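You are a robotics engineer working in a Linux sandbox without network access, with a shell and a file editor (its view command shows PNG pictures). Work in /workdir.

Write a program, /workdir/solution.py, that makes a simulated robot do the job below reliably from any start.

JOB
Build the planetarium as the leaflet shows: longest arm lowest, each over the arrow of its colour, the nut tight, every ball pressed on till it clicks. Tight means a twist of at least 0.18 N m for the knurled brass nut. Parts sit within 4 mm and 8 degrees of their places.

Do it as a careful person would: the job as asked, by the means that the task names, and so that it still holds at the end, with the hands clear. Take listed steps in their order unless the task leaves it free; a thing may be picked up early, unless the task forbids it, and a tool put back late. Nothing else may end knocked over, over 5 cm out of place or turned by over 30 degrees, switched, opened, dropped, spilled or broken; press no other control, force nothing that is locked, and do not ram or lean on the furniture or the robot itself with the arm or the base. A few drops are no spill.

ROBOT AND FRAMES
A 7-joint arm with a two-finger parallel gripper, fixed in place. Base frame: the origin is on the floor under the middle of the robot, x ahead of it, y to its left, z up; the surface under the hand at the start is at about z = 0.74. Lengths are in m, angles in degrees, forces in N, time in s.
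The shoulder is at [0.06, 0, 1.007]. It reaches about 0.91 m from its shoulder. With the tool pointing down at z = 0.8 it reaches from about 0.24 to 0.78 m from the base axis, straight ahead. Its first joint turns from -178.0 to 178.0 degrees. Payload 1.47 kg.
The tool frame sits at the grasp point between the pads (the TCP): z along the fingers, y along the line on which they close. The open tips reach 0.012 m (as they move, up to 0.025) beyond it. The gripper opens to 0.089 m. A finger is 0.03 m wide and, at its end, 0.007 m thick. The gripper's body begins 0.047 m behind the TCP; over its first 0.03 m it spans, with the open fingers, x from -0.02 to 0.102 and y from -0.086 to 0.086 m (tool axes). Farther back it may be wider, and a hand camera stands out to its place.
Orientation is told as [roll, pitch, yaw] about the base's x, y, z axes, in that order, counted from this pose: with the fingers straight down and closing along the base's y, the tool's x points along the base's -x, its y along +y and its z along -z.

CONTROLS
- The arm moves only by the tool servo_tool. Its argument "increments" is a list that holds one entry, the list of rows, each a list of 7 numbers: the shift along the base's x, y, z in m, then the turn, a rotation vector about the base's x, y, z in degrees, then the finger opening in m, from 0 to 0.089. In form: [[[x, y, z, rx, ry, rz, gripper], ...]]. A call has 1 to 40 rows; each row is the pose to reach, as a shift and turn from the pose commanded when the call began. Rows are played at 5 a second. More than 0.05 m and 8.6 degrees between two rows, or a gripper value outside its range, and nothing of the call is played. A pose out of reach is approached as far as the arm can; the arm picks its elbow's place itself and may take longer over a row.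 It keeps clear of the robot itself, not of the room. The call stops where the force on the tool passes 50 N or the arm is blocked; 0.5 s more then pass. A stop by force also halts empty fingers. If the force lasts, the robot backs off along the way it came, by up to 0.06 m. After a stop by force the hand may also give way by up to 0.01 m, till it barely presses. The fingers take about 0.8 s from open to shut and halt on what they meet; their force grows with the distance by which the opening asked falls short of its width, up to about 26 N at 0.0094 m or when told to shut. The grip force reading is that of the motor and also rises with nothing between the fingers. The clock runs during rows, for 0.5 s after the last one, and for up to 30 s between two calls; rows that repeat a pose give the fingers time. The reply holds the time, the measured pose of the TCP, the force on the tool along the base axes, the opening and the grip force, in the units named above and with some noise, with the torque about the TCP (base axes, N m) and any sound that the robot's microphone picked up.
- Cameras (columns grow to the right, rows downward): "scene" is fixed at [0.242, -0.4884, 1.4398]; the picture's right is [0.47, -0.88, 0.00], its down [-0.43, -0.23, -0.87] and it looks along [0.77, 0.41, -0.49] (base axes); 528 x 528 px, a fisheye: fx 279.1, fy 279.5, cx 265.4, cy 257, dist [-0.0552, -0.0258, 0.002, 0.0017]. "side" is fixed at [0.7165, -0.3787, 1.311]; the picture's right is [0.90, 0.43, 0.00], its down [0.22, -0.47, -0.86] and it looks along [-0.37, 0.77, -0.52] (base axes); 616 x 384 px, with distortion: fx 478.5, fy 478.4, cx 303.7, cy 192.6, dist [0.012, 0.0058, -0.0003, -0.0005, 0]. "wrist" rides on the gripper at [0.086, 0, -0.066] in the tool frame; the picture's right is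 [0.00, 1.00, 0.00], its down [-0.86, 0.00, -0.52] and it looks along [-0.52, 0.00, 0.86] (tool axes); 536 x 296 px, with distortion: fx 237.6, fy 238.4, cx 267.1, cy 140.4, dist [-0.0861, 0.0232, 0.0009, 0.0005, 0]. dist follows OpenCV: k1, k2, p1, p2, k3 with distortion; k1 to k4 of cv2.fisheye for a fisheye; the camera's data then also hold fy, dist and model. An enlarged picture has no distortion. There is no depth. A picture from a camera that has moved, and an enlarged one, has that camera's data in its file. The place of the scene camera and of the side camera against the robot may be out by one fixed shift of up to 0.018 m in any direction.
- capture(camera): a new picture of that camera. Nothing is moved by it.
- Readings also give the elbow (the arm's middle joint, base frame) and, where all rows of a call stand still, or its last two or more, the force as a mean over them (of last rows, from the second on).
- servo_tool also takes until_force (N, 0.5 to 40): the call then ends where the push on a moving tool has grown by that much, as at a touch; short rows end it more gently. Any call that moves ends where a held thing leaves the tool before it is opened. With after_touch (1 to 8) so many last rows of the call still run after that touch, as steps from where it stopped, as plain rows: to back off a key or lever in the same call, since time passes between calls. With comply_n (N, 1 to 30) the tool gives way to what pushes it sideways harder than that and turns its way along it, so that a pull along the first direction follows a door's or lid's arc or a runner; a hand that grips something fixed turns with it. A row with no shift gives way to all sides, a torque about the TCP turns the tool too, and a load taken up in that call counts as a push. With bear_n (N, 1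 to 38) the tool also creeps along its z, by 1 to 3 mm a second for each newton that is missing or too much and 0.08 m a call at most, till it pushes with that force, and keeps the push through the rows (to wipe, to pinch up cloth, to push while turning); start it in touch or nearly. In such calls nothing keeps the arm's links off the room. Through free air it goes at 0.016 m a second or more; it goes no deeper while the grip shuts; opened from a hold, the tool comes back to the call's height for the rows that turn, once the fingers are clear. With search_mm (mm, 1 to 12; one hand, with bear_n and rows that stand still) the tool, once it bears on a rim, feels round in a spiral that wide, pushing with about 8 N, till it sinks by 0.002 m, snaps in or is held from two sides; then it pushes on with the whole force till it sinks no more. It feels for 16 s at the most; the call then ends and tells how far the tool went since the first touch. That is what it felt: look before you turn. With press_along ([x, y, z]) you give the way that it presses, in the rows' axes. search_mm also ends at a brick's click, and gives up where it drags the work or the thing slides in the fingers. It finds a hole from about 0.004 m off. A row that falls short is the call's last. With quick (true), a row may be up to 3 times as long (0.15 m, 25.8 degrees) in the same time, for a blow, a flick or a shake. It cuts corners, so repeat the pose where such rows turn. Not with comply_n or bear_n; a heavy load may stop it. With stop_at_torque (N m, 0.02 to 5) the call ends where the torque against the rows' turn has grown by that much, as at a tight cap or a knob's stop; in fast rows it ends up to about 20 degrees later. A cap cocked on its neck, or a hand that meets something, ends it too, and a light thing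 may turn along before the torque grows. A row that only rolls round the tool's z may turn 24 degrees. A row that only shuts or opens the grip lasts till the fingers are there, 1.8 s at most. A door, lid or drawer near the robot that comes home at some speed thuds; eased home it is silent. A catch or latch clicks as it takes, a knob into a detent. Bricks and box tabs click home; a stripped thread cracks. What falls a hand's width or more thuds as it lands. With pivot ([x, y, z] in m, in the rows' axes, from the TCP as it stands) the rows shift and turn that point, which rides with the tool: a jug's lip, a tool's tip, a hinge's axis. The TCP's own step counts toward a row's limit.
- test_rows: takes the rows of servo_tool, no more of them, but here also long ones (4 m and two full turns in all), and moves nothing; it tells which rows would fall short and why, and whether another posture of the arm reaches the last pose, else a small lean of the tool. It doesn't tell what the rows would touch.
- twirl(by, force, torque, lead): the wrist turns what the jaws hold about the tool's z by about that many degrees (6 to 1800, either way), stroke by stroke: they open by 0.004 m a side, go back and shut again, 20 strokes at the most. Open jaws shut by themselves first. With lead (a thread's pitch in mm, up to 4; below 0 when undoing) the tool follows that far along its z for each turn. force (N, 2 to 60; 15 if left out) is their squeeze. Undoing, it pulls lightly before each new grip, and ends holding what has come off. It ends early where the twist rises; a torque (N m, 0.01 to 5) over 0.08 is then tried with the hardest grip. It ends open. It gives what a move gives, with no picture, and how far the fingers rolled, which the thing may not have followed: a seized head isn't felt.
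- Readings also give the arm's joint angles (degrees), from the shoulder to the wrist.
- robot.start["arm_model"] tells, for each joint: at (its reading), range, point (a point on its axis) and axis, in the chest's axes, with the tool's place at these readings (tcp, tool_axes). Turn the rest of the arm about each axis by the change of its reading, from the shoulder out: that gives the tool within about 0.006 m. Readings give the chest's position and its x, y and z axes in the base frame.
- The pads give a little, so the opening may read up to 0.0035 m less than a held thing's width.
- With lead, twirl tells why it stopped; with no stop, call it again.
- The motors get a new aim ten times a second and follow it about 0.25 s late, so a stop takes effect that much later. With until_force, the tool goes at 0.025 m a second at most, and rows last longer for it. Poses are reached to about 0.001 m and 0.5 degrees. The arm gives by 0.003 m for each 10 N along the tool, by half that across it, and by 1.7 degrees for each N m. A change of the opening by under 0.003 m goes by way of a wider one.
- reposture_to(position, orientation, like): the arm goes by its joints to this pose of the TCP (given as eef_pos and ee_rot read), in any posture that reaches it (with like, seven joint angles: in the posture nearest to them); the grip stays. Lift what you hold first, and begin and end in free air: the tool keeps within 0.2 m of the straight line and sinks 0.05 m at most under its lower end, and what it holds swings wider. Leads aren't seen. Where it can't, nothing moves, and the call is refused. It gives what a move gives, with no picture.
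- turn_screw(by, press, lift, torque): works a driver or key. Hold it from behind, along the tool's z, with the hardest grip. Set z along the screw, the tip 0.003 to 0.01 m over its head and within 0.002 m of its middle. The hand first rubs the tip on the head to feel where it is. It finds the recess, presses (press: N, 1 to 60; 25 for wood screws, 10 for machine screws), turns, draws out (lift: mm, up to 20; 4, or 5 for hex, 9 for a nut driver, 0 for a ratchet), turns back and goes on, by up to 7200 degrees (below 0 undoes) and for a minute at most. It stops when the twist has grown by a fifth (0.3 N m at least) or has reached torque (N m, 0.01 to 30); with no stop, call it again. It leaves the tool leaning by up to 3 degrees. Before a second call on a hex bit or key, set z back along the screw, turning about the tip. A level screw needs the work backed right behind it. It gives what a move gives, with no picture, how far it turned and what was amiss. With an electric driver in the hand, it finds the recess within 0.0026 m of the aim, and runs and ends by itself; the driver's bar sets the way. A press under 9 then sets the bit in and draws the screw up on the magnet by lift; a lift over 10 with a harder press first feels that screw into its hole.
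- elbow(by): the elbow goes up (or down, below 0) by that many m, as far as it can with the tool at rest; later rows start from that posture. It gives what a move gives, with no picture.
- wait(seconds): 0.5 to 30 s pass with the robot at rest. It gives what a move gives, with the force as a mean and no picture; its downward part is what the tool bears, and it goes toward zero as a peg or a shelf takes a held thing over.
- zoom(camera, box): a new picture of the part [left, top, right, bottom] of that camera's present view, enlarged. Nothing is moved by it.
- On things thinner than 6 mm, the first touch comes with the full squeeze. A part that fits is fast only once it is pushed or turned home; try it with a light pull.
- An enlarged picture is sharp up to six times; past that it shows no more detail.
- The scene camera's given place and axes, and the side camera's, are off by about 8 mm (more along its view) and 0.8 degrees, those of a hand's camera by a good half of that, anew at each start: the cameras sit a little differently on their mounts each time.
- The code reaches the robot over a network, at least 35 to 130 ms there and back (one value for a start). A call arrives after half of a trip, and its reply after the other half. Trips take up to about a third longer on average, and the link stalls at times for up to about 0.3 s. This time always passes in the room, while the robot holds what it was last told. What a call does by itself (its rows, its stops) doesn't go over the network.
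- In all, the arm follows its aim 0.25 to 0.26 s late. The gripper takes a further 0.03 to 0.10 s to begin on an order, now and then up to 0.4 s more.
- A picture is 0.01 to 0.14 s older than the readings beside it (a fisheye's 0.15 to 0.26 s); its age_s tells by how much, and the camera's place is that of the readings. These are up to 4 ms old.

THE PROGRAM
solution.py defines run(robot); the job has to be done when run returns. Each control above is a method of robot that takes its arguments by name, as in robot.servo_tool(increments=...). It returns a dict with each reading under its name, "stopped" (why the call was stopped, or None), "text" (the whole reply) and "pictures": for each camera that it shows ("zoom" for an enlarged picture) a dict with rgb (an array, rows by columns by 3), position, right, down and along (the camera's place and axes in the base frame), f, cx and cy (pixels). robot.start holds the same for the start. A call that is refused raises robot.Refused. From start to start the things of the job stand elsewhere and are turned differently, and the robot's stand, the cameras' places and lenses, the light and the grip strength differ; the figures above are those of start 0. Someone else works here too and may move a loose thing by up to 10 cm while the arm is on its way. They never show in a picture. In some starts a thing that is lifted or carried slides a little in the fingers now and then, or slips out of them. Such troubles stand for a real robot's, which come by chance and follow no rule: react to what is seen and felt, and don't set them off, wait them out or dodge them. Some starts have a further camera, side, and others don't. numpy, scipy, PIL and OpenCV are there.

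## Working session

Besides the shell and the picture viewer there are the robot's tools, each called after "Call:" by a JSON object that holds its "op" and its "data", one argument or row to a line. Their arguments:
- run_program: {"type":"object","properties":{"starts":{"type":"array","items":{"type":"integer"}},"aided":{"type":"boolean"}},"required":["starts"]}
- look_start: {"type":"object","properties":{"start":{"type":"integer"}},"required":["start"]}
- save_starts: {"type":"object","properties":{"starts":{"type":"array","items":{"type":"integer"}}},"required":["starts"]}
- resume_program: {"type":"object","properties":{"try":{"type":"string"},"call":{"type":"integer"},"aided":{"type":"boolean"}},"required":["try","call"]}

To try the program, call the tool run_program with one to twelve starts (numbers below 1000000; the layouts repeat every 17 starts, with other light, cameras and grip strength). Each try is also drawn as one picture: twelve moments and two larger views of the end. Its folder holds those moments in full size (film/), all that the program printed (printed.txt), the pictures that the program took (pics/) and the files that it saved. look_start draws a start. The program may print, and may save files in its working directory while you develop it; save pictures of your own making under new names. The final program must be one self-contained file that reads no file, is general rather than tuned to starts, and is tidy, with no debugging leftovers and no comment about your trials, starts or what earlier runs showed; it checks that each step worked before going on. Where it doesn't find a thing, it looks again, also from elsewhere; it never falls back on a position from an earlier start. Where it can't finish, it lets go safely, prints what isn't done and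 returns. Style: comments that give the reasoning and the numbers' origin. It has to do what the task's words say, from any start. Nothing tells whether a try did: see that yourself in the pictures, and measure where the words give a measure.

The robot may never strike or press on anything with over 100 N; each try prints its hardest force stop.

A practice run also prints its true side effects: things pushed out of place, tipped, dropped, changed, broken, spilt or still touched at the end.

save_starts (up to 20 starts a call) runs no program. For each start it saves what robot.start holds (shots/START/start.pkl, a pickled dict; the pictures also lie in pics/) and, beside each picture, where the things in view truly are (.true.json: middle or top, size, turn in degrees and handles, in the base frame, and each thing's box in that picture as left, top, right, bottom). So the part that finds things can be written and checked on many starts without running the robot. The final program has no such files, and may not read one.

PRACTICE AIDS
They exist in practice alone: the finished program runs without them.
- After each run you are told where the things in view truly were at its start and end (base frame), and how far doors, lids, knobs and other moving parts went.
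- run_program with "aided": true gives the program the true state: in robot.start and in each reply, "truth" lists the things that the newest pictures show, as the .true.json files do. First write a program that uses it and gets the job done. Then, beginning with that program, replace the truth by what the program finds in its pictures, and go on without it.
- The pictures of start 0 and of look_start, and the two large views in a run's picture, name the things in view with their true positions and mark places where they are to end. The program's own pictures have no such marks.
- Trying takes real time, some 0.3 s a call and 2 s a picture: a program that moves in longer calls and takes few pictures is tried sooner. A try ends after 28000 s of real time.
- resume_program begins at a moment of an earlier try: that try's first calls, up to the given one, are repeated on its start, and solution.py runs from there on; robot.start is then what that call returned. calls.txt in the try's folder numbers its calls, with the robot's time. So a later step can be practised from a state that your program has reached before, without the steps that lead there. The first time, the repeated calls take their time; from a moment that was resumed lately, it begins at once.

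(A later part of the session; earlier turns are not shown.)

Call:
{"op": "run_program", "data": {
  "starts": [130,131,132,133,134,135,136,137,138,139,140,141]
}}

```text
start 130: the program ran to its end; ended at 1580 s after 847 calls; force stops 0; side effects: none; picture: runs/026_start130/film.png
truly, at the start (base frame, m): star chart base middle [0.534, -0.095, 0.809], turned -120.0 degrees; blue planet arm middle [0.447, 0.168, 0.799], turned -56.0 degrees; teal planet arm middle [0.634, 0.153, 0.787], turned 100.0 degrees; yellow planet arm middle [0.55, 0.137, 0.787], turned 90.0 degrees; flat planet ring middle [0.457, -0.468, 0.758], turned -90.0 degrees; orange planet arm middle [0.278, -0.037, 0.775], turned 100.0 degrees; red planet arm middle [0.247, 0.218, 0.769], turned -96.0 degrees; green planet arm middle [0.592, 0.323, 0.765], turned 123.0 degrees; white planet arm middle [0.419, 0.299, 0.763], turned 10.0 degrees; brown planet arm middle [0.511, 0.418, 0.751], turned 33.0 degrees; blue planet middle [0.535, -0.541, 0.754], turned -177.0 degrees; teal planet middle [0.333, -0.48, 0.76], turned -160.0 degrees; yellow planet middle [0.266, -0.201, 0.757], turned 1.0 degrees; orange planet middle [0.315, -0.554, 0.76], turned 175.0 degrees; red planet middle [0.604, -0.404, 0.75], turned -32.0 degrees; green planet middle [0.247, -0.499, 0.752], turned 174.0 degrees
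truly, at the end (base frame, m): star chart base middle [0.531, -0.095, 0.809], turned -120.0 degrees; blue planet arm middle [0.55, -0.161, 0.827], turned -74.0 degrees; teal planet arm middle [0.562, -0.043, 0.833], turned 60.0 degrees; yellow planet arm middle [0.48, -0.11, 0.839], turned -165.0 degrees; flat planet ring middle [0.419, -0.127, 0.894], turned -15.0 degrees; orange planet arm middle [0.572, -0.118, 0.845], turned -30.0 degrees; red planet arm middle [0.521, -0.058, 0.851], turned 105.0 degrees; green planet arm middle [0.525, -0.127, 0.859], turned -120.0 degrees; white planet arm middle [0.554, -0.089, 0.863], turned 15.0 degrees; brown planet arm middle [0.517, -0.087, 0.869], turned 150.0 degrees; blue planet middle [0.571, -0.236, 0.889], turned -162.0 degrees; teal planet middle [0.597, 0.018, 0.889], turned -144.0 degrees; yellow planet middle [0.42, -0.126, 0.892], turned 30.0 degrees; orange planet middle [0.619, -0.145, 0.895], turned -126.0 degrees; red planet middle [0.509, -0.013, 0.884], turned -123.0 degrees; green planet middle [0.496, -0.157, 0.886], turned 172.0 degrees
moon: it did not click
moon: it did not click
moon: it did not click
moon: it did not click
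moon: it did not click
moon: it did not click
The planetarium is built.

start 131: the program ran to its end; ended at 1426 s after 786 calls; force stops 0; side effects: none; picture: runs/026_start131/film.png
truly, at the start (base frame, m): star chart base middle [0.581, 0.065, 0.809], turned -3.0 degrees; blue planet arm middle [0.487, 0.291, 0.799], turned 139.0 degrees; teal planet arm middle [0.385, 0.304, 0.793], turned 90.0 degrees; yellow planet arm middle [0.409, 0.004, 0.781], turned -91.0 degrees; flat planet ring middle [0.509, -0.305, 0.758], turned -90.0 degrees; orange planet arm middle [0.304, 0.115, 0.775], turned -105.0 degrees; red planet arm middle [0.367, 0.574, 0.769], turned -8.0 degrees; green planet arm middle [0.499, 0.42, 0.771], turned 154.0 degrees; white planet arm middle [0.326, 0.506, 0.757], turned 176.0 degrees; brown planet arm middle [0.59, 0.286, 0.757], turned 86.0 degrees; blue planet middle [0.391, -0.312, 0.757], turned 116.0 degrees; teal planet middle [0.58, -0.268, 0.76], turned -70.0 degrees; yellow planet middle [0.31, -0.117, 0.757], turned -121.0 degrees; orange planet middle [0.687, -0.207, 0.76], turned -116.0 degrees; red planet middle [0.434, -0.37, 0.75], turned 61.0 degrees; green planet middle [0.301, -0.235, 0.752], turned 113.0 degrees
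truly, at the end (base frame, m): star chart base middle [0.581, 0.065, 0.809], turned -3.0 degrees; blue planet arm middle [0.631, 0.11, 0.827], turned 42.0 degrees; teal planet arm middle [0.52, 0.068, 0.833], turned 177.0 degrees; yellow planet arm middle [0.617, 0.025, 0.839], turned -48.0 degrees; flat planet ring middle [0.658, -0.021, 0.894], turned 104.0 degrees; orange planet arm middle [0.584, 0.11, 0.845], turned 87.0 degrees; red planet arm middle [0.552, 0.039, 0.851], turned -138.0 degrees; green planet arm middle [0.612, 0.073, 0.859], turned -3.0 degrees; white planet arm middle [0.565, 0.082, 0.863], turned 131.0 degrees; brown planet arm middle [0.58, 0.049, 0.869], turned -93.0 degrees; blue planet middle [0.689, 0.162, 0.889], turned 91.0 degrees; teal planet middle [0.45, 0.071, 0.889], turned -117.0 degrees; yellow planet middle [0.659, -0.021, 0.892], turned -136.0 degrees; orange planet middle [0.587, 0.165, 0.895], turned -11.0 degrees; red planet middle [0.517, 0.007, 0.884], turned 14.0 degrees; green planet middle [0.651, 0.061, 0.886], turned -173.0 degrees
brown arm: it is no longer there
blue planet: it was not seen which way its stub points
The planetarium is built.

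start 132: the program ran to its end; ended at 1554 s after 769 calls; force stops 0; side effects: none; picture: runs/026_start132/film.png
truly, at the start (base frame, m): star chart base middle [0.643, 0.136, 0.809], turned 88.0 degrees; blue planet arm middle [0.503, 0.412, 0.799], turned 90.0 degrees; teal planet arm middle [0.435, 0.404, 0.793], turned 90.0 degrees; yellow planet arm middle [0.633, 0.274, 0.781], turned -3.0 degrees; flat planet ring middle [0.559, -0.205, 0.758], turned -90.0 degrees; orange planet arm middle [0.59, 0.438, 0.781], turned -121.0 degrees; red planet arm middle [0.533, 0.543, 0.775], turned 164.0 degrees; green planet arm middle [0.754, 0.495, 0.765], turned -167.0 degrees; white planet arm middle [0.473, 0.631, 0.757], turned 30.0 degrees; brown planet arm middle [0.599, 0.674, 0.751], turned -25.0 degrees; blue planet middle [0.574, 0.011, 0.754], turned 4.0 degrees; teal planet middle [0.409, 0.078, 0.754], turned 160.0 degrees; yellow planet middle [0.471, 0.058, 0.757], turned 65.0 degrees; orange planet middle [0.353, -0.247, 0.76], turned -40.0 degrees; red planet middle [0.392, -0.082, 0.756], turned -173.0 degrees; green planet middle [0.47, 0.234, 0.752], turned -59.0 degrees
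truly, at the end (base frame, m): star chart base middle [0.643, 0.136, 0.809], turned 88.0 degrees; blue planet arm middle [0.596, 0.185, 0.827], turned 134.0 degrees; teal planet arm middle [0.642, 0.075, 0.833], turned -91.0 degrees; yellow planet arm middle [0.682, 0.173, 0.839], turned 44.0 degrees; flat planet ring middle [0.727, 0.216, 0.894], turned -150.0 degrees; orange planet arm middle [0.598, 0.136, 0.845], turned 179.0 degrees; red planet arm middle [0.67, 0.108, 0.851], turned -46.0 degrees; green planet arm middle [0.634, 0.167, 0.859], turned 89.0 degrees; white planet arm middle [0.627, 0.12, 0.863], turned -137.0 degrees; brown planet arm middle [0.659, 0.135, 0.869], turned -1.0 degrees; blue planet middle [0.543, 0.241, 0.889], turned 108.0 degrees; teal planet middle [0.64, 0.005, 0.889], turned 115.0 degrees; yellow planet middle [0.728, 0.216, 0.892], turned -25.0 degrees; orange planet middle [0.543, 0.137, 0.895], turned 20.0 degrees; red planet middle [0.703, 0.074, 0.884], turned 109.0 degrees; green planet middle [0.645, 0.206, 0.886], turned -32.0 degrees
green arm: the fingers did not close on it
The planetarium is built.

start 133: the program ran to its end; ended at 1232 s after 646 calls; force stops 0; side effects: none; picture: runs/026_start133/film.png
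truly, at the start (base frame, m): star chart base middle [0.333, 0.329, 0.809], turned 122.0 degrees; blue planet arm middle [0.022, 0.397, 0.793], turned 137.0 degrees; teal planet arm middle [0.044, 0.474, 0.793], turned 151.0 degrees; yellow planet arm middle [0.507, 0.411, 0.781], turned -64.0 degrees; flat planet ring middle [0.646, 0.074, 0.758], turned -45.0 degrees; orange planet arm middle [0.381, 0.58, 0.775], turned 103.0 degrees; red planet arm middle [0.096, 0.547, 0.775], turned 126.0 degrees; green planet arm middle [0.169, 0.644, 0.771], turned -45.0 degrees; white planet arm middle [0.018, 0.689, 0.757], turned 90.0 degrees; brown planet arm middle [0.208, 0.441, 0.757], turned -134.0 degrees; blue planet middle [0.363, 0.109, 0.751], turned 46.0 degrees; teal planet middle [0.442, 0.247, 0.754], turned -39.0 degrees; yellow planet middle [0.693, 0.154, 0.763], turned -34.0 degrees; orange planet middle [0.701, 0.015, 0.76], turned -94.0 degrees; red planet middle [0.668, -0.041, 0.75], turned -140.0 degrees; green planet middle [0.31, 0.142, 0.752], turned 172.0 degrees
truly, at the end (base frame, m): star chart base middle [0.333, 0.329, 0.809], turned 122.0 degrees; blue planet arm middle [0.266, 0.344, 0.827], turned 168.0 degrees; teal planet arm middle [0.366, 0.278, 0.833], turned -57.0 degrees; yellow planet arm middle [0.345, 0.381, 0.839], turned 77.0 degrees; flat planet ring middle [0.359, 0.442, 0.894], turned 120.0 degrees; orange planet arm middle [0.294, 0.304, 0.845], turned -148.0 degrees; red planet arm middle [0.371, 0.321, 0.851], turned -13.0 degrees; green planet arm middle [0.308, 0.35, 0.859], turned 122.0 degrees; white planet arm middle [0.328, 0.306, 0.863], turned -103.0 degrees; brown planet arm middle [0.347, 0.337, 0.869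], turned 32.0 degrees; blue planet middle [0.191, 0.36, 0.889], turned -162.0 degrees; teal planet middle [0.404, 0.219, 0.889], turned -127.0 degrees; yellow planet middle [0.358, 0.442, 0.892], turned 131.0 degrees; orange planet middle [0.248, 0.275, 0.895], turned -66.0 degrees; red planet middle [0.417, 0.31, 0.884], turned -50.0 degrees; green planet middle [0.295, 0.389, 0.886], turned -24.0 degrees
The planetarium is built.

start 134: the program ran to its end; ended at 1920 s after 979 calls; force stops 0; side effects: none; picture: runs/026_start134/film.png
truly, at the start (base frame, m): star chart base middle [0.526, 0.038, 0.809], turned -89.0 degrees; blue planet arm middle [0.361, 0.066, 0.793], turned -117.0 degrees; teal planet arm middle [0.413, 0.289, 0.793], turned 137.0 degrees; yellow planet arm middle [0.675, 0.246, 0.781], turned 97.0 degrees; flat planet ring middle [0.509, -0.305, 0.758], turned -90.0 degrees; orange planet arm middle [0.544, 0.175, 0.775], turned -170.0 degrees; red planet arm middle [0.695, 0.459, 0.769], turned -34.0 degrees; green planet arm middle [0.547, 0.431, 0.771], turned 177.0 degrees; white planet arm middle [0.36, 0.428, 0.763], turned -59.0 degrees; brown planet arm middle [0.405, 0.589, 0.751], turned 56.0 degrees; blue planet middle [0.465, -0.044, 0.751], turned -5.0 degrees; teal planet middle [0.319, -0.375, 0.754], turned -133.0 degrees; yellow planet middle [0.657, -0.036, 0.757], turned 89.0 degrees; orange planet middle [0.561, -0.098, 0.76], turned 98.0 degrees; red planet middle [0.348, -0.157, 0.754], turned 154.0 degrees; green planet middle [0.519, -0.406, 0.75], turned 13.0 degrees
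truly, at the end (base frame, m): star chart base middle [0.526, 0.038, 0.809], turned -89.0 degrees; blue planet arm middle [0.575, -0.01, 0.827], turned -44.0 degrees; teal planet arm middle [0.525, 0.099, 0.833], turned 91.0 degrees; yellow planet arm middle [0.489, -0.001, 0.839], turned -134.0 degrees; flat planet ring middle [0.446, -0.046, 0.894], turned 30.0 degrees; orange planet arm middle [0.572, 0.038, 0.845], turned 1.0 degrees; red planet arm middle [0.499, 0.064, 0.851], turned 136.0 degrees; green planet arm middle [0.537, 0.007, 0.859], turned -89.0 degrees; white planet arm middle [0.542, 0.055, 0.863], turned 46.0 degrees; brown planet arm middle [0.51, 0.038, 0.869], turned -179.0 degrees; blue planet middle [0.631, -0.064, 0.889], turned 55.0 degrees; teal planet middle [0.524, 0.169, 0.889], turned -57.0 degrees; yellow planet middle [0.446, -0.046, 0.892], turned 163.0 degrees; orange planet middle [0.627, 0.039, 0.895], turned -172.0 degrees; red planet middle [0.465, 0.097, 0.884], turned 29.0 degrees; green planet middle [0.527, -0.033, 0.886], turned -127.0 degrees
yellow arm: it is not seen in the hand
yellow arm: it is not seen in the hand
yellow arm: it is not seen in the hand
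yellow arm: the hand did not get there
white arm: it stuck on the post
The planetarium is built.

start 135: the program ran to its end; ended at 1241 s after 670 calls; force stops 0; side effects: none; picture: runs/026_start135/film.png
truly, at the start (base frame, m): star chart base middle [0.549, 0.018, 0.809], turned 149.0 degrees; blue planet arm middle [0.506, 0.2, 0.799], turned -12.0 degrees; teal planet arm middle [0.385, 0.254, 0.793], turned 90.0 degrees; yellow planet arm middle [0.679, 0.339, 0.781], turned 63.0 degrees; flat planet ring middle [0.509, -0.355, 0.758], turned -90.0 degrees; orange planet arm middle [0.652, 0.498, 0.775], turned -6.0 degrees; red planet arm middle [0.461, 0.408, 0.775], turned -2.0 degrees; green planet arm middle [0.575, 0.386, 0.771], turned -90.0 degrees; white planet arm middle [0.294, 0.415, 0.757], turned -110.0 degrees; brown planet arm middle [0.536, 0.287, 0.757], turned -152.0 degrees; blue planet middle [0.344, -0.141, 0.754], turned -57.0 degrees; teal planet middle [0.631, -0.142, 0.754], turned 151.0 degrees; yellow planet middle [0.418, -0.444, 0.757], turned -174.0 degrees; orange planet middle [0.422, -0.277, 0.766], turned 156.0 degrees; red planet middle [0.473, -0.276, 0.756], turned -149.0 degrees; green planet middle [0.564, -0.425, 0.752], turned -164.0 degrees
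truly, at the end (base frame, m): star chart base middle [0.549, 0.018, 0.809], turned 149.0 degrees; blue planet arm middle [0.482, 0.002, 0.827], turned -166.0 degrees; teal planet arm middle [0.601, -0.014, 0.833], turned -31.0 degrees; yellow planet arm middle [0.536, 0.07, 0.839], turned 104.0 degrees; flat planet ring middle [0.521, 0.131, 0.894], turned 75.0 degrees; orange planet arm middle [0.525, -0.021, 0.845], turned -121.0 degrees; red planet arm middle [0.586, 0.027, 0.851], turned 14.0 degrees; green planet arm middle [0.517, 0.026, 0.859], turned 149.0 degrees; white planet arm middle [0.554, -0.005, 0.863], turned -77.0 degrees; brown planet arm middle [0.557, 0.032, 0.869], turned 59.0 degrees; blue planet middle [0.407, -0.017, 0.889], turned 109.0 degrees; teal planet middle [0.661, -0.05, 0.889], turned 121.0 degrees; yellow planet middle [0.521, 0.131, 0.892], turned -114.0 degrees; orange planet middle [0.497, -0.068, 0.895], turned 156.0 degrees; red planet middle [0.632, 0.038, 0.884], turned 61.0 degrees; green planet middle [0.488, 0.055, 0.886], turned 151.0 degrees
The planetarium is built.

start 136: the program ran to its end; ended at 1301 s after 691 calls; force stops 0; side effects: none; picture: runs/026_start136/film.png
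truly, at the start (base frame, m): star chart base middle [0.371, 0.442, 0.809], turned -45.0 degrees; blue planet arm middle [0.373, 0.644, 0.793], turned -45.0 degrees; teal planet arm middle [0.243, 0.335, 0.787], turned -27.0 degrees; yellow planet arm middle [0.184, 0.633, 0.787], turned 161.0 degrees; flat planet ring middle [0.611, 0.179, 0.758], turned -45.0 degrees; orange planet arm middle [0.253, 0.516, 0.775], turned 64.0 degrees; red planet arm middle [-0.013, 0.776, 0.769], turned 91.0 degrees; green planet arm middle [0.056, 0.681, 0.771], turned -150.0 degrees; white planet arm middle [0.013, 0.551, 0.763], turned -48.0 degrees; brown planet arm middle [-0.126, 0.667, 0.751], turned -28.0 degrees; blue planet middle [0.559, 0.254, 0.76], turned -45.0 degrees; teal planet middle [0.74, 0.177, 0.754], turned -107.0 degrees; yellow planet middle [0.735, 0.268, 0.757], turned -165.0 degrees; orange planet middle [0.466, 0.323, 0.76], turned 9.0 degrees; red planet middle [0.385, 0.139, 0.75], turned -20.0 degrees; green planet middle [0.51, 0.355, 0.752], turned -102.0 degrees
truly, at the end (base frame, m): star chart base middle [0.44, 0.476, 0.809], turned -44.0 degrees; blue planet arm middle [0.509, 0.477, 0.827], turned 1.0 degrees; teal planet arm middle [0.396, 0.518, 0.833], turned 137.0 degrees; yellow planet arm middle [0.442, 0.422, 0.839], turned -89.0 degrees; flat planet ring middle [0.443, 0.36, 0.894], turned 150.0 degrees; orange planet arm middle [0.472, 0.509, 0.845], turned 47.0 degrees; red planet arm middle [0.402, 0.475, 0.851], turned -179.0 degrees; green planet arm middle [0.47, 0.462, 0.859], turned -44.0 degrees; white planet arm middle [0.44, 0.499, 0.863], turned 91.0 degrees; brown planet arm middle [0.429, 0.464, 0.869],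 turned -134.0 degrees; blue planet middle [0.586, 0.479, 0.889], turned 3.0 degrees; teal planet middle [0.345, 0.566, 0.889], turned -120.0 degrees; yellow planet middle [0.443, 0.36, 0.892], turned -16.0 degrees; orange planet middle [0.51, 0.549, 0.895], turned -111.0 degrees; red planet middle [0.354, 0.474, 0.884], turned -140.0 degrees; green planet middle [0.491, 0.427, 0.886], turned -56.0 degrees
The planetarium is built.

start 137: the program ran to its end; ended at 1094 s after 762 calls; force stops 0; side effects: none; picture: runs/026_start137/film.png
truly, at the start (base frame, m): star chart base middle [0.408, 0.289, 0.809], turned 150.0 degrees; blue planet arm middle [0.241, 0.47, 0.799], turned 135.0 degrees; teal planet arm middle [0.199, 0.417, 0.793], turned 135.0 degrees; yellow planet arm middle [0.299, 0.525, 0.787], turned -26.0 degrees; flat planet ring middle [0.717, 0.073, 0.758], turned -45.0 degrees; orange planet arm middle [0.501, 0.489, 0.775], turned -67.0 degrees; red planet arm middle [0.112, 0.726, 0.769], turned -109.0 degrees; green planet arm middle [0.24, 0.644, 0.771], turned -45.0 degrees; white planet arm middle [0.083, 0.498, 0.763], turned -45.0 degrees; brown planet arm middle [0.414, 0.664, 0.751], turned 16.0 degrees; blue planet middle [0.636, 0.083, 0.76], turned 55.0 degrees; teal planet middle [0.532, 0.135, 0.76], turned -107.0 degrees; yellow planet middle [0.576, -0.063, 0.757], turned 11.0 degrees; orange planet middle [0.809, 0.045, 0.76], turned -88.0 degrees; red planet middle [0.681, 0.141, 0.756], turned -130.0 degrees; green planet middle [0.767, 0.0, 0.752], turned -49.0 degrees
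truly, at the end (base frame, m): star chart base middle [0.408, 0.289, 0.809], turned 150.0 degrees; blue planet arm middle [0.342, 0.271, 0.827], turned -165.0 degrees; teal planet arm middle [0.46, 0.258, 0.833], turned -30.0 degrees; yellow planet arm middle [0.394, 0.34, 0.839], turned 105.0 degrees; flat planet ring middle [0.717, 0.073, 0.758], turned -45.0 degrees; orange planet arm middle [0.385, 0.249, 0.845], turned -120.0 degrees; red planet arm middle [0.445, 0.298, 0.851], turned 15.0 degrees; green planet arm middle [0.375, 0.296, 0.858], turned 150.0 degrees; white planet arm middle [0.084, 0.498, 0.763], turned -42.0 degrees; brown planet arm middle [0.414, 0.664, 0.751], turned 16.0 degrees; blue planet middle [0.636, 0.083, 0.76], turned 55.0 degrees; teal planet middle [0.532, 0.135, 0.76], turned -107.0 degrees; yellow planet middle [0.576, -0.063, 0.757], turned 11.0 degrees; orange planet middle [0.809, 0.045, 0.76], turned -88.0 degrees; red planet middle [0.681, 0.141, 0.756], turned -130.0 degrees; green planet middle [0.767, 0.0, 0.752], turned -49.0 degrees
orange arm: it did not come up
orange arm: it was not found
white arm: it did not come up
white arm: it was not found
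white arm: it is no longer there
white arm: it was not found
Stopped, as the white arm could not be fitted. Not fitted: white arm, brown arm, nut, sun, red planet, green planet, white planet, brown planet, moon, blue planet, teal planet, yellow planet, orange planet, ring

start 138: the program ran to its end; ended at 1319 s after 731 calls; force stops 0; side effects: none; picture: runs/026_start138/film.png
truly, at the start (base frame, m): star chart base middle [0.632, -0.011, 0.809], turned -90.0 degrees; blue planet arm middle [0.649, 0.113, 0.793], turned -1.0 degrees; teal planet arm middle [0.471, 0.129, 0.787], turned -170.0 degrees; yellow planet arm middle [0.745, 0.286, 0.781], turned 101.0 degrees; flat planet ring middle [0.609, -0.355, 0.758], turned -90.0 degrees; orange planet arm middle [0.464, 0.03, 0.775], turned 156.0 degrees; red planet arm middle [0.649, 0.523, 0.769], turned 12.0 degrees; green planet arm middle [0.66, 0.387, 0.771], turned -91.0 degrees; white planet arm middle [0.454, 0.536, 0.757], turned -77.0 degrees; brown planet arm middle [0.609, 0.234, 0.757], turned -65.0 degrees; blue planet middle [0.45, -0.263, 0.76], turned 158.0 degrees; teal planet middle [0.404, -0.114, 0.754], turned -125.0 degrees; yellow planet middle [0.514, -0.198, 0.763], turned 149.0 degrees; orange planet middle [0.459, -0.435, 0.759], turned -26.0 degrees; red planet middle [0.587, -0.264, 0.756], turned 152.0 degrees; green planet middle [0.562, -0.133, 0.752], turned 178.0 degrees
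truly, at the end (base frame, m): star chart base middle [0.631, -0.011, 0.809], turned -89.0 degrees; blue planet arm middle [0.68, -0.059, 0.827], turned -44.0 degrees; teal planet arm middle [0.631, 0.05, 0.833], turned 91.0 degrees; yellow planet arm middle [0.594, -0.049, 0.839], turned -134.0 degrees; flat planet ring middle [0.55, -0.094, 0.894], turned -120.0 degrees; orange planet arm middle [0.677, -0.01, 0.845], turned 1.0 degrees; red planet arm middle [0.604, 0.016, 0.851], turned 135.0 degrees; green planet arm middle [0.642, -0.041, 0.859], turned -90.0 degrees; white planet arm middle [0.648, 0.006, 0.863], turned 45.0 degrees; brown planet arm middle [0.616, -0.011, 0.869], turned -179.0 degrees; blue planet middle [0.736, -0.113, 0.889], turned 81.0 degrees; teal planet middle [0.63, 0.12, 0.889], turned -49.0 degrees; yellow planet middle [0.551, -0.094, 0.892], turned 106.0 degrees; orange planet middle [0.732, -0.009, 0.895], turned 36.0 degrees; red planet middle [0.57, 0.05, 0.884], turned -105.0 degrees; green planet middle [0.632, -0.082, 0.886], turned -138.0 degrees
The planetarium is built.

start 139: the program ran to its end; ended at 1346 s after 726 calls; force stops 0; side effects: none; picture: runs/026_start139/film.png
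truly, at the start (base frame, m): star chart base middle [0.511, -0.019, 0.809], turned 149.0 degrees; blue planet arm middle [0.403, 0.212, 0.799], turned 90.0 degrees; teal planet arm middle [0.306, 0.021, 0.787], turned 125.0 degrees; yellow planet arm middle [0.539, 0.197, 0.787], turned 90.0 degrees; flat planet ring middle [0.459, -0.405, 0.758], turned -90.0 degrees; orange planet arm middle [0.471, 0.189, 0.781], turned 90.0 degrees; red planet arm middle [0.407, 0.339, 0.775], turned -22.0 degrees; green planet arm middle [0.484, 0.474, 0.765], turned 76.0 degrees; white planet arm middle [0.339, 0.503, 0.757], turned 155.0 degrees; brown planet arm middle [0.322, 0.196, 0.757], turned 167.0 degrees; blue planet middle [0.351, -0.335, 0.76], turned 140.0 degrees; teal planet middle [0.263, -0.187, 0.754], turned 82.0 degrees; yellow planet middle [0.513, -0.489, 0.757], turned -8.0 degrees; orange planet middle [0.609, -0.292, 0.76], turned 40.0 degrees; red planet middle [0.238, -0.4, 0.75], turned 42.0 degrees; green planet middle [0.412, -0.478, 0.752], turned 71.0 degrees
truly, at the end (base frame, m): star chart base middle [0.511, -0.019, 0.809], turned 149.0 degrees; blue planet arm middle [0.445, -0.035, 0.827], turned -167.0 degrees; teal planet arm middle [0.563, -0.05, 0.833], turned -31.0 degrees; yellow planet arm middle [0.498, 0.033, 0.839], turned 104.0 degrees; flat planet ring middle [0.482, 0.093, 0.894], turned -30.0 degrees; orange planet arm middle [0.487, -0.058, 0.845], turned -121.0 degrees; red planet arm middle [0.548, -0.01, 0.851], turned 14.0 degrees; green planet arm middle [0.48, -0.011, 0.859], turned 148.0 degrees; white planet arm middle [0.517, -0.042, 0.863], turned -77.0 degrees; brown planet arm middle [0.519, -0.005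, 0.869], turned 59.0 degrees; blue planet middle [0.369, -0.053, 0.889], turned 51.0 degrees; teal planet middle [0.623, -0.087, 0.889], turned -173.0 degrees; yellow planet middle [0.483, 0.093, 0.892], turned 142.0 degrees; orange planet middle [0.459, -0.105, 0.895], turned 10.0 degrees; red planet middle [0.594, 0.001, 0.884], turned 148.0 degrees; green planet middle [0.451, 0.018, 0.886], turned -19.0 degrees
yellow planet: it is no longer there
yellow planet: it is no longer there
yellow planet: it did not click
The planetarium is built.

start 140: the program ran to its end; ended at 1361 s after 741 calls; force stops 0; side effects: none; picture: runs/026_start140/film.png
truly, at the start (base frame, m): star chart base middle [0.352, 0.454, 0.809], turned -158.0 degrees; blue planet arm middle [0.1, 0.541, 0.799], turned 135.0 degrees; teal planet arm middle [0.057, 0.487, 0.793], turned 135.0 degrees; yellow planet arm middle [0.207, 0.626, 0.787], turned 135.0 degrees; flat planet ring middle [0.576, 0.144, 0.758], turned -45.0 degrees; orange planet arm middle [0.244, 0.73, 0.775], turned -53.0 degrees; red planet arm middle [-0.055, 0.765, 0.769], turned 168.0 degrees; green planet arm middle [0.099, 0.715, 0.771], turned -45.0 degrees; white planet arm middle [0.159, 0.309, 0.757], turned -44.0 degrees; brown planet arm middle [-0.015, 0.622, 0.757], turned -45.0 degrees; blue planet middle [0.621, 0.368, 0.751], turned 125.0 degrees; teal planet middle [0.568, 0.054, 0.754], turned -25.0 degrees; yellow planet middle [0.196, 0.364, 0.757], turned 137.0 degrees; orange planet middle [0.214, 0.225, 0.76], turned 83.0 degrees; red planet middle [0.621, 0.271, 0.75], turned 175.0 degrees; green planet middle [0.418, 0.214, 0.758], turned 125.0 degrees
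truly, at the end (base frame, m): star chart base middle [0.438, 0.438, 0.809], turned -157.0 degrees; blue planet arm middle [0.412, 0.375, 0.827], turned -112.0 degrees; teal planet arm middle [0.494, 0.462, 0.833], turned 23.0 degrees; yellow planet arm middle [0.388, 0.458, 0.839], turned 158.0 degrees; flat planet ring middle [0.33, 0.481, 0.894], turned 135.0 degrees; orange planet arm middle [0.456, 0.396, 0.845], turned -67.0 degrees; red planet arm middle [0.452, 0.474, 0.851], turned 68.0 degrees; green planet arm middle [0.413, 0.418, 0.859], turned -157.0 degrees; white planet arm middle [0.459, 0.43, 0.863], turned -23.0 degrees; brown planet arm middle [0.432, 0.453, 0.869], turned 113.0 degrees; blue planet middle [0.383, 0.303, 0.889], turned 82.0 degrees; teal planet middle [0.558, 0.49, 0.889], turned -40.0 degrees; yellow planet middle [0.33, 0.482, 0.892], turned 123.0 degrees; orange planet middle [0.477, 0.346, 0.895], turned 53.0 degrees; red planet middle [0.47, 0.518, 0.884], turned -95.0 degrees; green planet middle [0.372, 0.411, 0.886], turned 94.0 degrees
The planetarium is built.

start 141: the program ran to its end; ended at 1532 s after 832 calls; force stops 0; side effects: none; picture: runs/026_start141/film.png
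truly, at the start (base frame, m): star chart base middle [0.438, 0.305, 0.809], turned -47.0 degrees; blue planet arm middle [0.206, 0.435, 0.799], turned 135.0 degrees; teal planet arm middle [0.238, 0.295, 0.787], turned -138.0 degrees; yellow planet arm middle [0.313, 0.52, 0.787], turned 135.0 degrees; flat planet ring middle [0.682, 0.038, 0.758], turned -45.0 degrees; orange planet arm middle [0.303, 0.203, 0.775], turned -78.0 degrees; red planet arm middle [0.229, 0.524, 0.775], turned -49.0 degrees; green planet arm middle [0.429, 0.531, 0.765], turned 149.0 degrees; white planet arm middle [0.258, 0.659, 0.757], turned 134.0 degrees; brown planet arm middle [-0.047, 0.528, 0.751], turned 157.0 degrees; blue planet middle [0.676, -0.075, 0.754], turned -117.0 degrees; teal planet middle [0.566, 0.213, 0.754], turned 9.0 degrees; yellow planet middle [0.668, -0.103, 0.757], turned -162.0 degrees; orange planet middle [0.469, 0.132, 0.76], turned 139.0 degrees; red planet middle [0.77, 0.194, 0.75], turned -113.0 degrees; green planet middle [0.613, 0.274, 0.752], turned 93.0 degrees
truly, at the end (base frame, m): star chart base middle [0.406, 0.25, 0.809], turned -48.0 degrees; blue planet arm middle [0.475, 0.247, 0.827], turned -2.0 degrees; teal planet arm middle [0.365, 0.294, 0.833], turned 133.0 degrees; yellow planet arm middle [0.404, 0.196, 0.839], turned -93.0 degrees; flat planet ring middle [0.402, 0.133, 0.894], turned -180.0 degrees; orange planet arm middle [0.44, 0.281, 0.845], turned 43.0 degrees; red planet arm middle [0.368, 0.251, 0.851], turned 177.0 degrees; green planet arm middle [0.435, 0.234, 0.859], turned -48.0 degrees; white planet arm middle [0.407, 0.273, 0.863], turned 87.0 degrees; brown planet arm middle [0.395, 0.239, 0.869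], turned -138.0 degrees; blue planet middle [0.552, 0.244, 0.889], turned -132.0 degrees; teal planet middle [0.317, 0.346, 0.889], turned -109.0 degrees; yellow planet middle [0.402, 0.134, 0.892], turned 159.0 degrees; orange planet middle [0.48, 0.318, 0.895], turned -160.0 degrees; red planet middle [0.321, 0.254, 0.884], turned 139.0 degrees; green planet middle [0.454, 0.198, 0.886], turned 78.0 degrees
The planetarium is built.
```

```bash
cd /workdir; ls; wc -l src/*.py; cp -r src src_026; cat runs/026_start137/out.txt | cut -c1-220 | head -150
```

```text
build.py
dev
pics
runs
shots
solution.py
src
src_022
src_023
src_024
start0
v
     7 src/00_head.py
   133 src/10_geometry.py
   269 src/15_parts.py
   211 src/20_robot.py
   224 src/30_room.py
   299 src/40_camera.py
   168 src/45_map.py
    78 src/47_tumble.py
   267 src/50_survey.py
   315 src/55_look.py
   260 src/60_grasp.py
   370 src/70_job.py
    15 src/90_run.py
  2616 total
[12 13s]   reposture [  10.    -7.7   -0.4  123.3   19.4   81.4 -134.9] 0.4
[16 19s]   reposture [ 63.  -14.1   1.7 129.8 -18.1  74.1 -57.6] 1.8
[20 25s]   reposture [   5.7   39.5    2.5   66.3   35.1   90.6 -115.7] 2.51
[31 36s] calibrated 0.99 [407.61 288.99 740.22] 149.62 [4.13 2.09 2.2 ]
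[33 41s]   reposture [ -8.5 -18.5 -11.1 125.9  20.3  59.4 -85.1] 0.92
[34 43s]   reposture [ -42.9   11.3   -2.3   86.2   16.    86.7 -106.5] 2.29
[58 59s]   reposture [  36.9   11.5    2.5   85.8   15.    87.1 -105.9] 2.5
[74 69s]   reposture [  92.    11.3    3.6   86.3   14.7   86.4 -105.6] 3.6
[77 71s] peg tray 0.88
[77 71s] [643.26  99.   740.22] 45.04 0.77
[77 71s] plain tray 0.87
[77 71s] [228.57 517.46 740.22] 44.97 0.59
[77 71s] leaflet 0.78
[77 71s] [652.66 460.65 740.22] -48.89 [-0.    0.   -0.89] 0.48
[77 71s] slate [37.33 30.49 44.74] wood [43.09 23.22]
[77 71s] slate [37.14 30.56 43.79] wood [43.09 23.22]
[77 71s]    cand blue arm [289.67 421.26 746.35] 0.93 0.79 0.92
[77 71s]    cand teal arm [241.63 373.3  746.01] 0.71 0.7 0.86
[77 71s]    cand teal arm [870.59  19.21 740.26] 0.35 0.37 0.34
[77 71s]    cand yellow arm [250.37 548.83 746.47] 0.99 0.85 0.91
[77 71s]    cand orange arm [483.11 531.37 740.18] 0.98 0.78 0.86
[77 71s]    cand red arm [123.96 762.53 739.82] 0.99 0.87 0.94
[77 71s]    cand green arm [210.6  659.26 746.06] 0.98 0.7 0.88
[77 71s]    cand white arm [ 66.31 514.76 747.22] 0.92 0.62 0.87
[77 71s]    cand brown arm [398.57 659.29 740.65] 0.94 0.49 0.86
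[77 71s]    cand brown arm [808.66  41.82 740.22] 0.3 0.41 0.45
[77 71s]    cand brown arm [821.71  49.06 740.37] 0.25 0.32 0.34
[77 71s]    cand nut [577.46 -61.4  740.77] 0.53 0.81 1
[77 71s]    cand nut [751.49 292.07 740.36] 1.0 0.75 1
[77 71s]    cand nut [250.55 548.19 746.11] 0.68 0.67 1
[77 71s]    cand sun [464.97 119.88 765.89] 1.0 0.81 1
[77 71s]    cand red planet [680.74 140.87 756.67] 0.92 0.94 1
[77 71s]    cand red planet [ 96.49 681.62 750.65] 0.42 0.61 1
[77 71s]    cand green planet [766.54   0.02 752.56] 0.93 0.82 1
[77 71s]    cand green planet [529.5  134.8  758.77] 0.55 0.82 1
[77 71s]    cand green planet [205.82 655.05 758.66] 0.48 0.49 1
[77 71s]    cand white planet [531.48 384.61 752.13] 0.91 0.56 1
[77 71s]    cand white planet [-101.72  541.94  752.27] 0.37 0.37 1
[77 71s]    cand white planet [823.29  50.87 752.22] 0.47 0.37 1
[77 71s]    cand white planet [-126.14  564.16  752.22] 0.39 0.35 1
[77 71s]    cand brown planet [726.88 158.51 755.7 ] 1.0 0.92 1
[77 71s]    cand moon [567.   353.66 748.32] 0.69 0.76 1
[77 71s]    cand moon [ 65.15 514.95 754.31] 0.54 0.52 1
[77 71s]    cand moon [ 904.11 -280.    748.07] 0.45 0.44 1
[77 71s]    cand moon [ 897.88 -296.39  748.11] 0.45 0.44 1
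[77 71s]    cand blue planet [635.51  83.06 760.83] 1.0 0.93 1
[77 71s]    cand teal planet [531.75 135.34 761.18] 1.0 0.87 1
[77 71s]    cand teal planet [242.69 373.82 760.92] 0.9 0.64 1
[77 71s]    cand yellow planet [576.12 -62.45 757.72] 0.56 0.81 1
[77 71s]    cand yellow planet [253.3  544.34 763.49] 0.22 0.47 1
[77 71s]    cand yellow planet [744.8  290.27 757.53] 0.45 0.45 1
[77 71s]    cand orange planet [482.47 523.15 760.73] 0.47 0.38 1
[77 71s]    cand orange planet [809.58  46.73 760.29] 0.4 0.37 1
[77 71s]    cand orange planet [576.58 -66.42 760.44] 0.53 0.34 1
[77 71s]    cand orange planet [743.47 294.31 760.59] 0.32 0.3 1
[77 71s]    cand ring [716.92  73.7  756.52] 1.0 0.77 1
[77 71s] found blue arm [289.67 421.26 746.35] 135.05 0.85
[77 71s] found yellow arm [250.37 548.83 746.47] -25.92 0.93
[77 71s] found teal arm [241.63 373.3  746.01] 135.19 0.62
[77 71s] found orange arm [483.11 531.37 740.18] -67.33 0.88
[77 71s] found red arm [123.96 762.53 739.82] -108.87 0.94
[77 71s] found green arm [210.6  659.26 746.06] -45.22 0.85
[77 71s] found white arm [ 66.31 514.76 747.22] -45.09 0.76
[77 71s] found brown arm [398.57 659.29 740.65] 15.86 0.71
[77 71s] found ring [716.92  73.7  756.52] 0.0 0.9
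[77 71s] found sun [464.97 119.88 765.89] 0.0 0.92
[77 71s] lead brown arm 0.21 [808.66  41.82 740.22]
[77 71s] found blue planet [635.51  83.06 760.83] -0.0 0.97
[77 71s] found teal planet [531.75 135.34 761.18] 0.0 0.95
[77 71s] found nut [751.49 292.07 740.36] -0.0 0.89
[77 71s] found brown planet [726.88 158.51 755.7 ] -0.0 0.97
[77 71s] found green planet [766.54   0.02 752.56] -0.0 0.86
[77 71s] found red planet [680.74 140.87 756.67] -0.0 0.9
[77 71s] found white planet [531.48 384.61 752.13] 0.0 0.72
[77 71s] found yellow planet [576.12 -62.45 757.72] 0.0 0.51
[77 71s] found moon [567.   353.66 748.32] -0.0 0.62
[77 71s] lead white planet 0.31 [823.29  50.87 752.22]
[77 71s] lead white planet 0.26 [-126.14  564.16  752.22]
[77 71s] lead white planet 0.25 [-101.72  541.94  752.27]
[77 71s] lead moon 0.33 [ 904.11 -280.    748.07]
[77 71s] lead moon 0.33 [ 897.88 -296.39  748.11]
[77 71s]    cand orange planet [809.58  46.73 760.29] 0.4 0.37 1
[77 71s]    cand orange planet [607.6  795.62 760.77] 0.23 0.29 1
[77 71s]    cand orange planet [ 909.87 -459.72  760.6 ] 0.21 0.27 1
[77 71s]    cand orange planet [752.33 294.11 760.71] 0.27 0.27 1
[77 71s] found orange planet [809.58  46.73 760.29] 0.0 0.27
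[78 94s]   reposture [ 33.9 -14.9   0.3 124.4  10.   62.4 -49.6] 0.5
[81 96s] chart 1.0 [407.61 288.98 740.23] [ 0.01 -0.01  0.  ] [-0.   -0.    0.02]
[81 96s] fenced teal arm 113.57 False
[81 96s] fenced yellow arm 204.39 False
[81 96s] fenced orange arm 142.49 False
[81 96s] fenced red arm 390.75 False
[81 96s] fenced green arm 231.84 False
[81 96s] fenced white arm 268.54 False
[81 96s] fenced brown arm 247.38 False
[81 96s] fenced nut 229.41 False
[81 96s] fenced sun 114.91 False
[81 96s] fenced red planet 176.72 False
[81 96s] fenced green planet 328.44 False
[81 96s] fenced white planet 80.84 False
[81 96s] fenced brown planet 212.64 False
[81 96s] fenced moon 84.05 False
[81 96s] fenced blue planet 177.36 False
[81 96s] fenced teal planet 84.71 False
[81 96s] fenced yellow planet 271.85 False
[81 96s] fenced orange planet 335.3 False
[81 96s] fenced ring 219.25 False
[84 111s] review ['orange planet']
[84 111s]    cand orange planet [267.69 699.73 760.74] 0.19 0.35 1
[84 111s]    cand orange planet [381.04 471.64 766.86] 0.44 0.32 1
[84 111s]    cand orange planet [263.32 345.04 760.7 ] 0.17 0.31 1
[84 111s]    cand orange planet [475.42 603.95 760.74] 0.0 0.28 1
[85 111s] confirm blue arm 0.94 [289.68 421.32 746.39] [0.01 0.06 0.04] [-0.01  0.01 -0.  ]
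[85 111s] plan blue arm True 10.39 1.03 10 24.0 42 [47.    0.   25.91] lean 0.0
[86 123s]   reposture [ 65.9  17.4   0.7 121.9  -0.2  40.8 111.5] 0.72
[88 125s] confirm blue arm 0.99 [289.99 421.44 746.18] [ 0.31  0.12 -0.21] [ 0.01  0.01 -0.04]
[88 125s] confirm blue arm 0.96 [289.94 421.42 746.06] [-0.05 -0.02 -0.12] [-0.01  0.02  0.09]
[92 130s]   lower [-0.89  1.77 -0.48] [0.25 0.13 0.01]
[95 133s]   at grasp [-0.39  0.77  0.72] [ 0.2 -0.3 -0.9]
[96 135s]   shut 9.9 [-0.04  0.09  0.26]
[100 142s] grip blue arm 0.97 [47.48  0.16 27.67] [-0.07  0.16  0.8 ] [ 0.06  0.32 -0.08] 9.9
[101 142s] chart 0.99 [407.84 288.75 740.21] [ 0.23 -0.23 -0.01] [0.   0.   0.02]
[102 144s]   over seat [ -0.11   0.23 107.72] 0.29
[103 149s]   <servo_tool> stopped in row 24: the force on the tool changed by as much as was asked; the commanded pose now lies on the row's line, as far along as the tool got
[103 149s]   lower [-0.21  0.23  2.72] [0.1 0.4 0.1]
[106 154s] chart 1.0 [407.79 288.76 740.2 ] [-0.05  0.01 -0.02] [ 0.    0.   -0.01]
[107 154s] check blue arm 0.88 [-0.01 -0.09 -0.57] [-0.24  0.24 -0.06]
[110 158s] review ['orange planet']
[110 158s]    cand orange planet [323.37 229.39 760.82] 0.3 0.31 1
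[110 158s]    cand orange planet [339.94 207.82 760.79] 0.25 0.27 1
[110 158s]    cand orange planet [305.09 284.27 760.66] 0.36 0.27 1
[110 158s]    cand orange planet [104.43 603.21 760.71] 0.22 0.25 1
[111 158s] confirm teal arm 0.79 [241.8  373.43 746.  ] [ 0.17  0.13 -0.01] [-0.1   0.02 -0.22]
[111 158s] plan teal arm True 5.94 2.86 28 42.0 42 [-15.15   0.    27.45] lean 40.0
[112 167s]   reposture [  50.3   -3.9   -4.9  138.9   49.7   56.9 -122. ] 4.91
[114 170s] confirm teal arm 1.0 [241.87 373.36 746.01] [ 0.07 -0.07  0.01] [ 0.   -0.    0.09]
[114 170s] confirm teal arm 0.86 [241.82 373.37 745.85] [-0.04  0.   -0.16] [-0.08 -0.05 -0.07]
[117 174s]   lower [ 0.26 -0.21 -0.83] [-0.12  0.24 -0.08]
[117 174s]   at grasp [ 0.26 -0.21 -0.83] [-0.12  0.24 -0.08]
[118 176s]   shut 28.0 [0.13 0.1  0.29]
[121 187s]   reposture [ 58.  -10.1   4.3 107.9 -39.8  85.7  96.9] 4.83
[123 189s] grip teal arm 0.91 [-14.71   0.1   27.34] [-0.09  0.11  0.36] [-0.01  0.15  0.01] 28.0
[124 189s] chart 1.0 [407.81 288.76 740.2 ] [0.02 0.   0.  ] [-0.    0.   -0.02]
[128 194s]   over seat [-0.3   0.16 96.  ] 0.18
[129 199s]   <servo_tool> stopped in row 22: the force on the tool changed by as much as was asked; the commanded pose now lies on the row's line, as far along as the tool got
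[129 199s]   lower [-0.   -0.14  3.6 ] [-0.4 -0.2  1.1]
[132 204s] chart 1.0 [407.84 288.79 740.21] [0.03 0.02 0.  ] [-0.    0.    0.02]
[133 204s] check teal arm 0.92 [0.03 0.01 0.48] [-0.04  0.31  0.03]
[135 208s]   reposture [ 69.3  14.8   1.1  93.5 -12.6  68.3  74.8] 1.1
[137 210s] chart 1.0 [407.92 288.92 740.21] [0.08 0.13 0.  ] [-0.    0.   -0.02]
```

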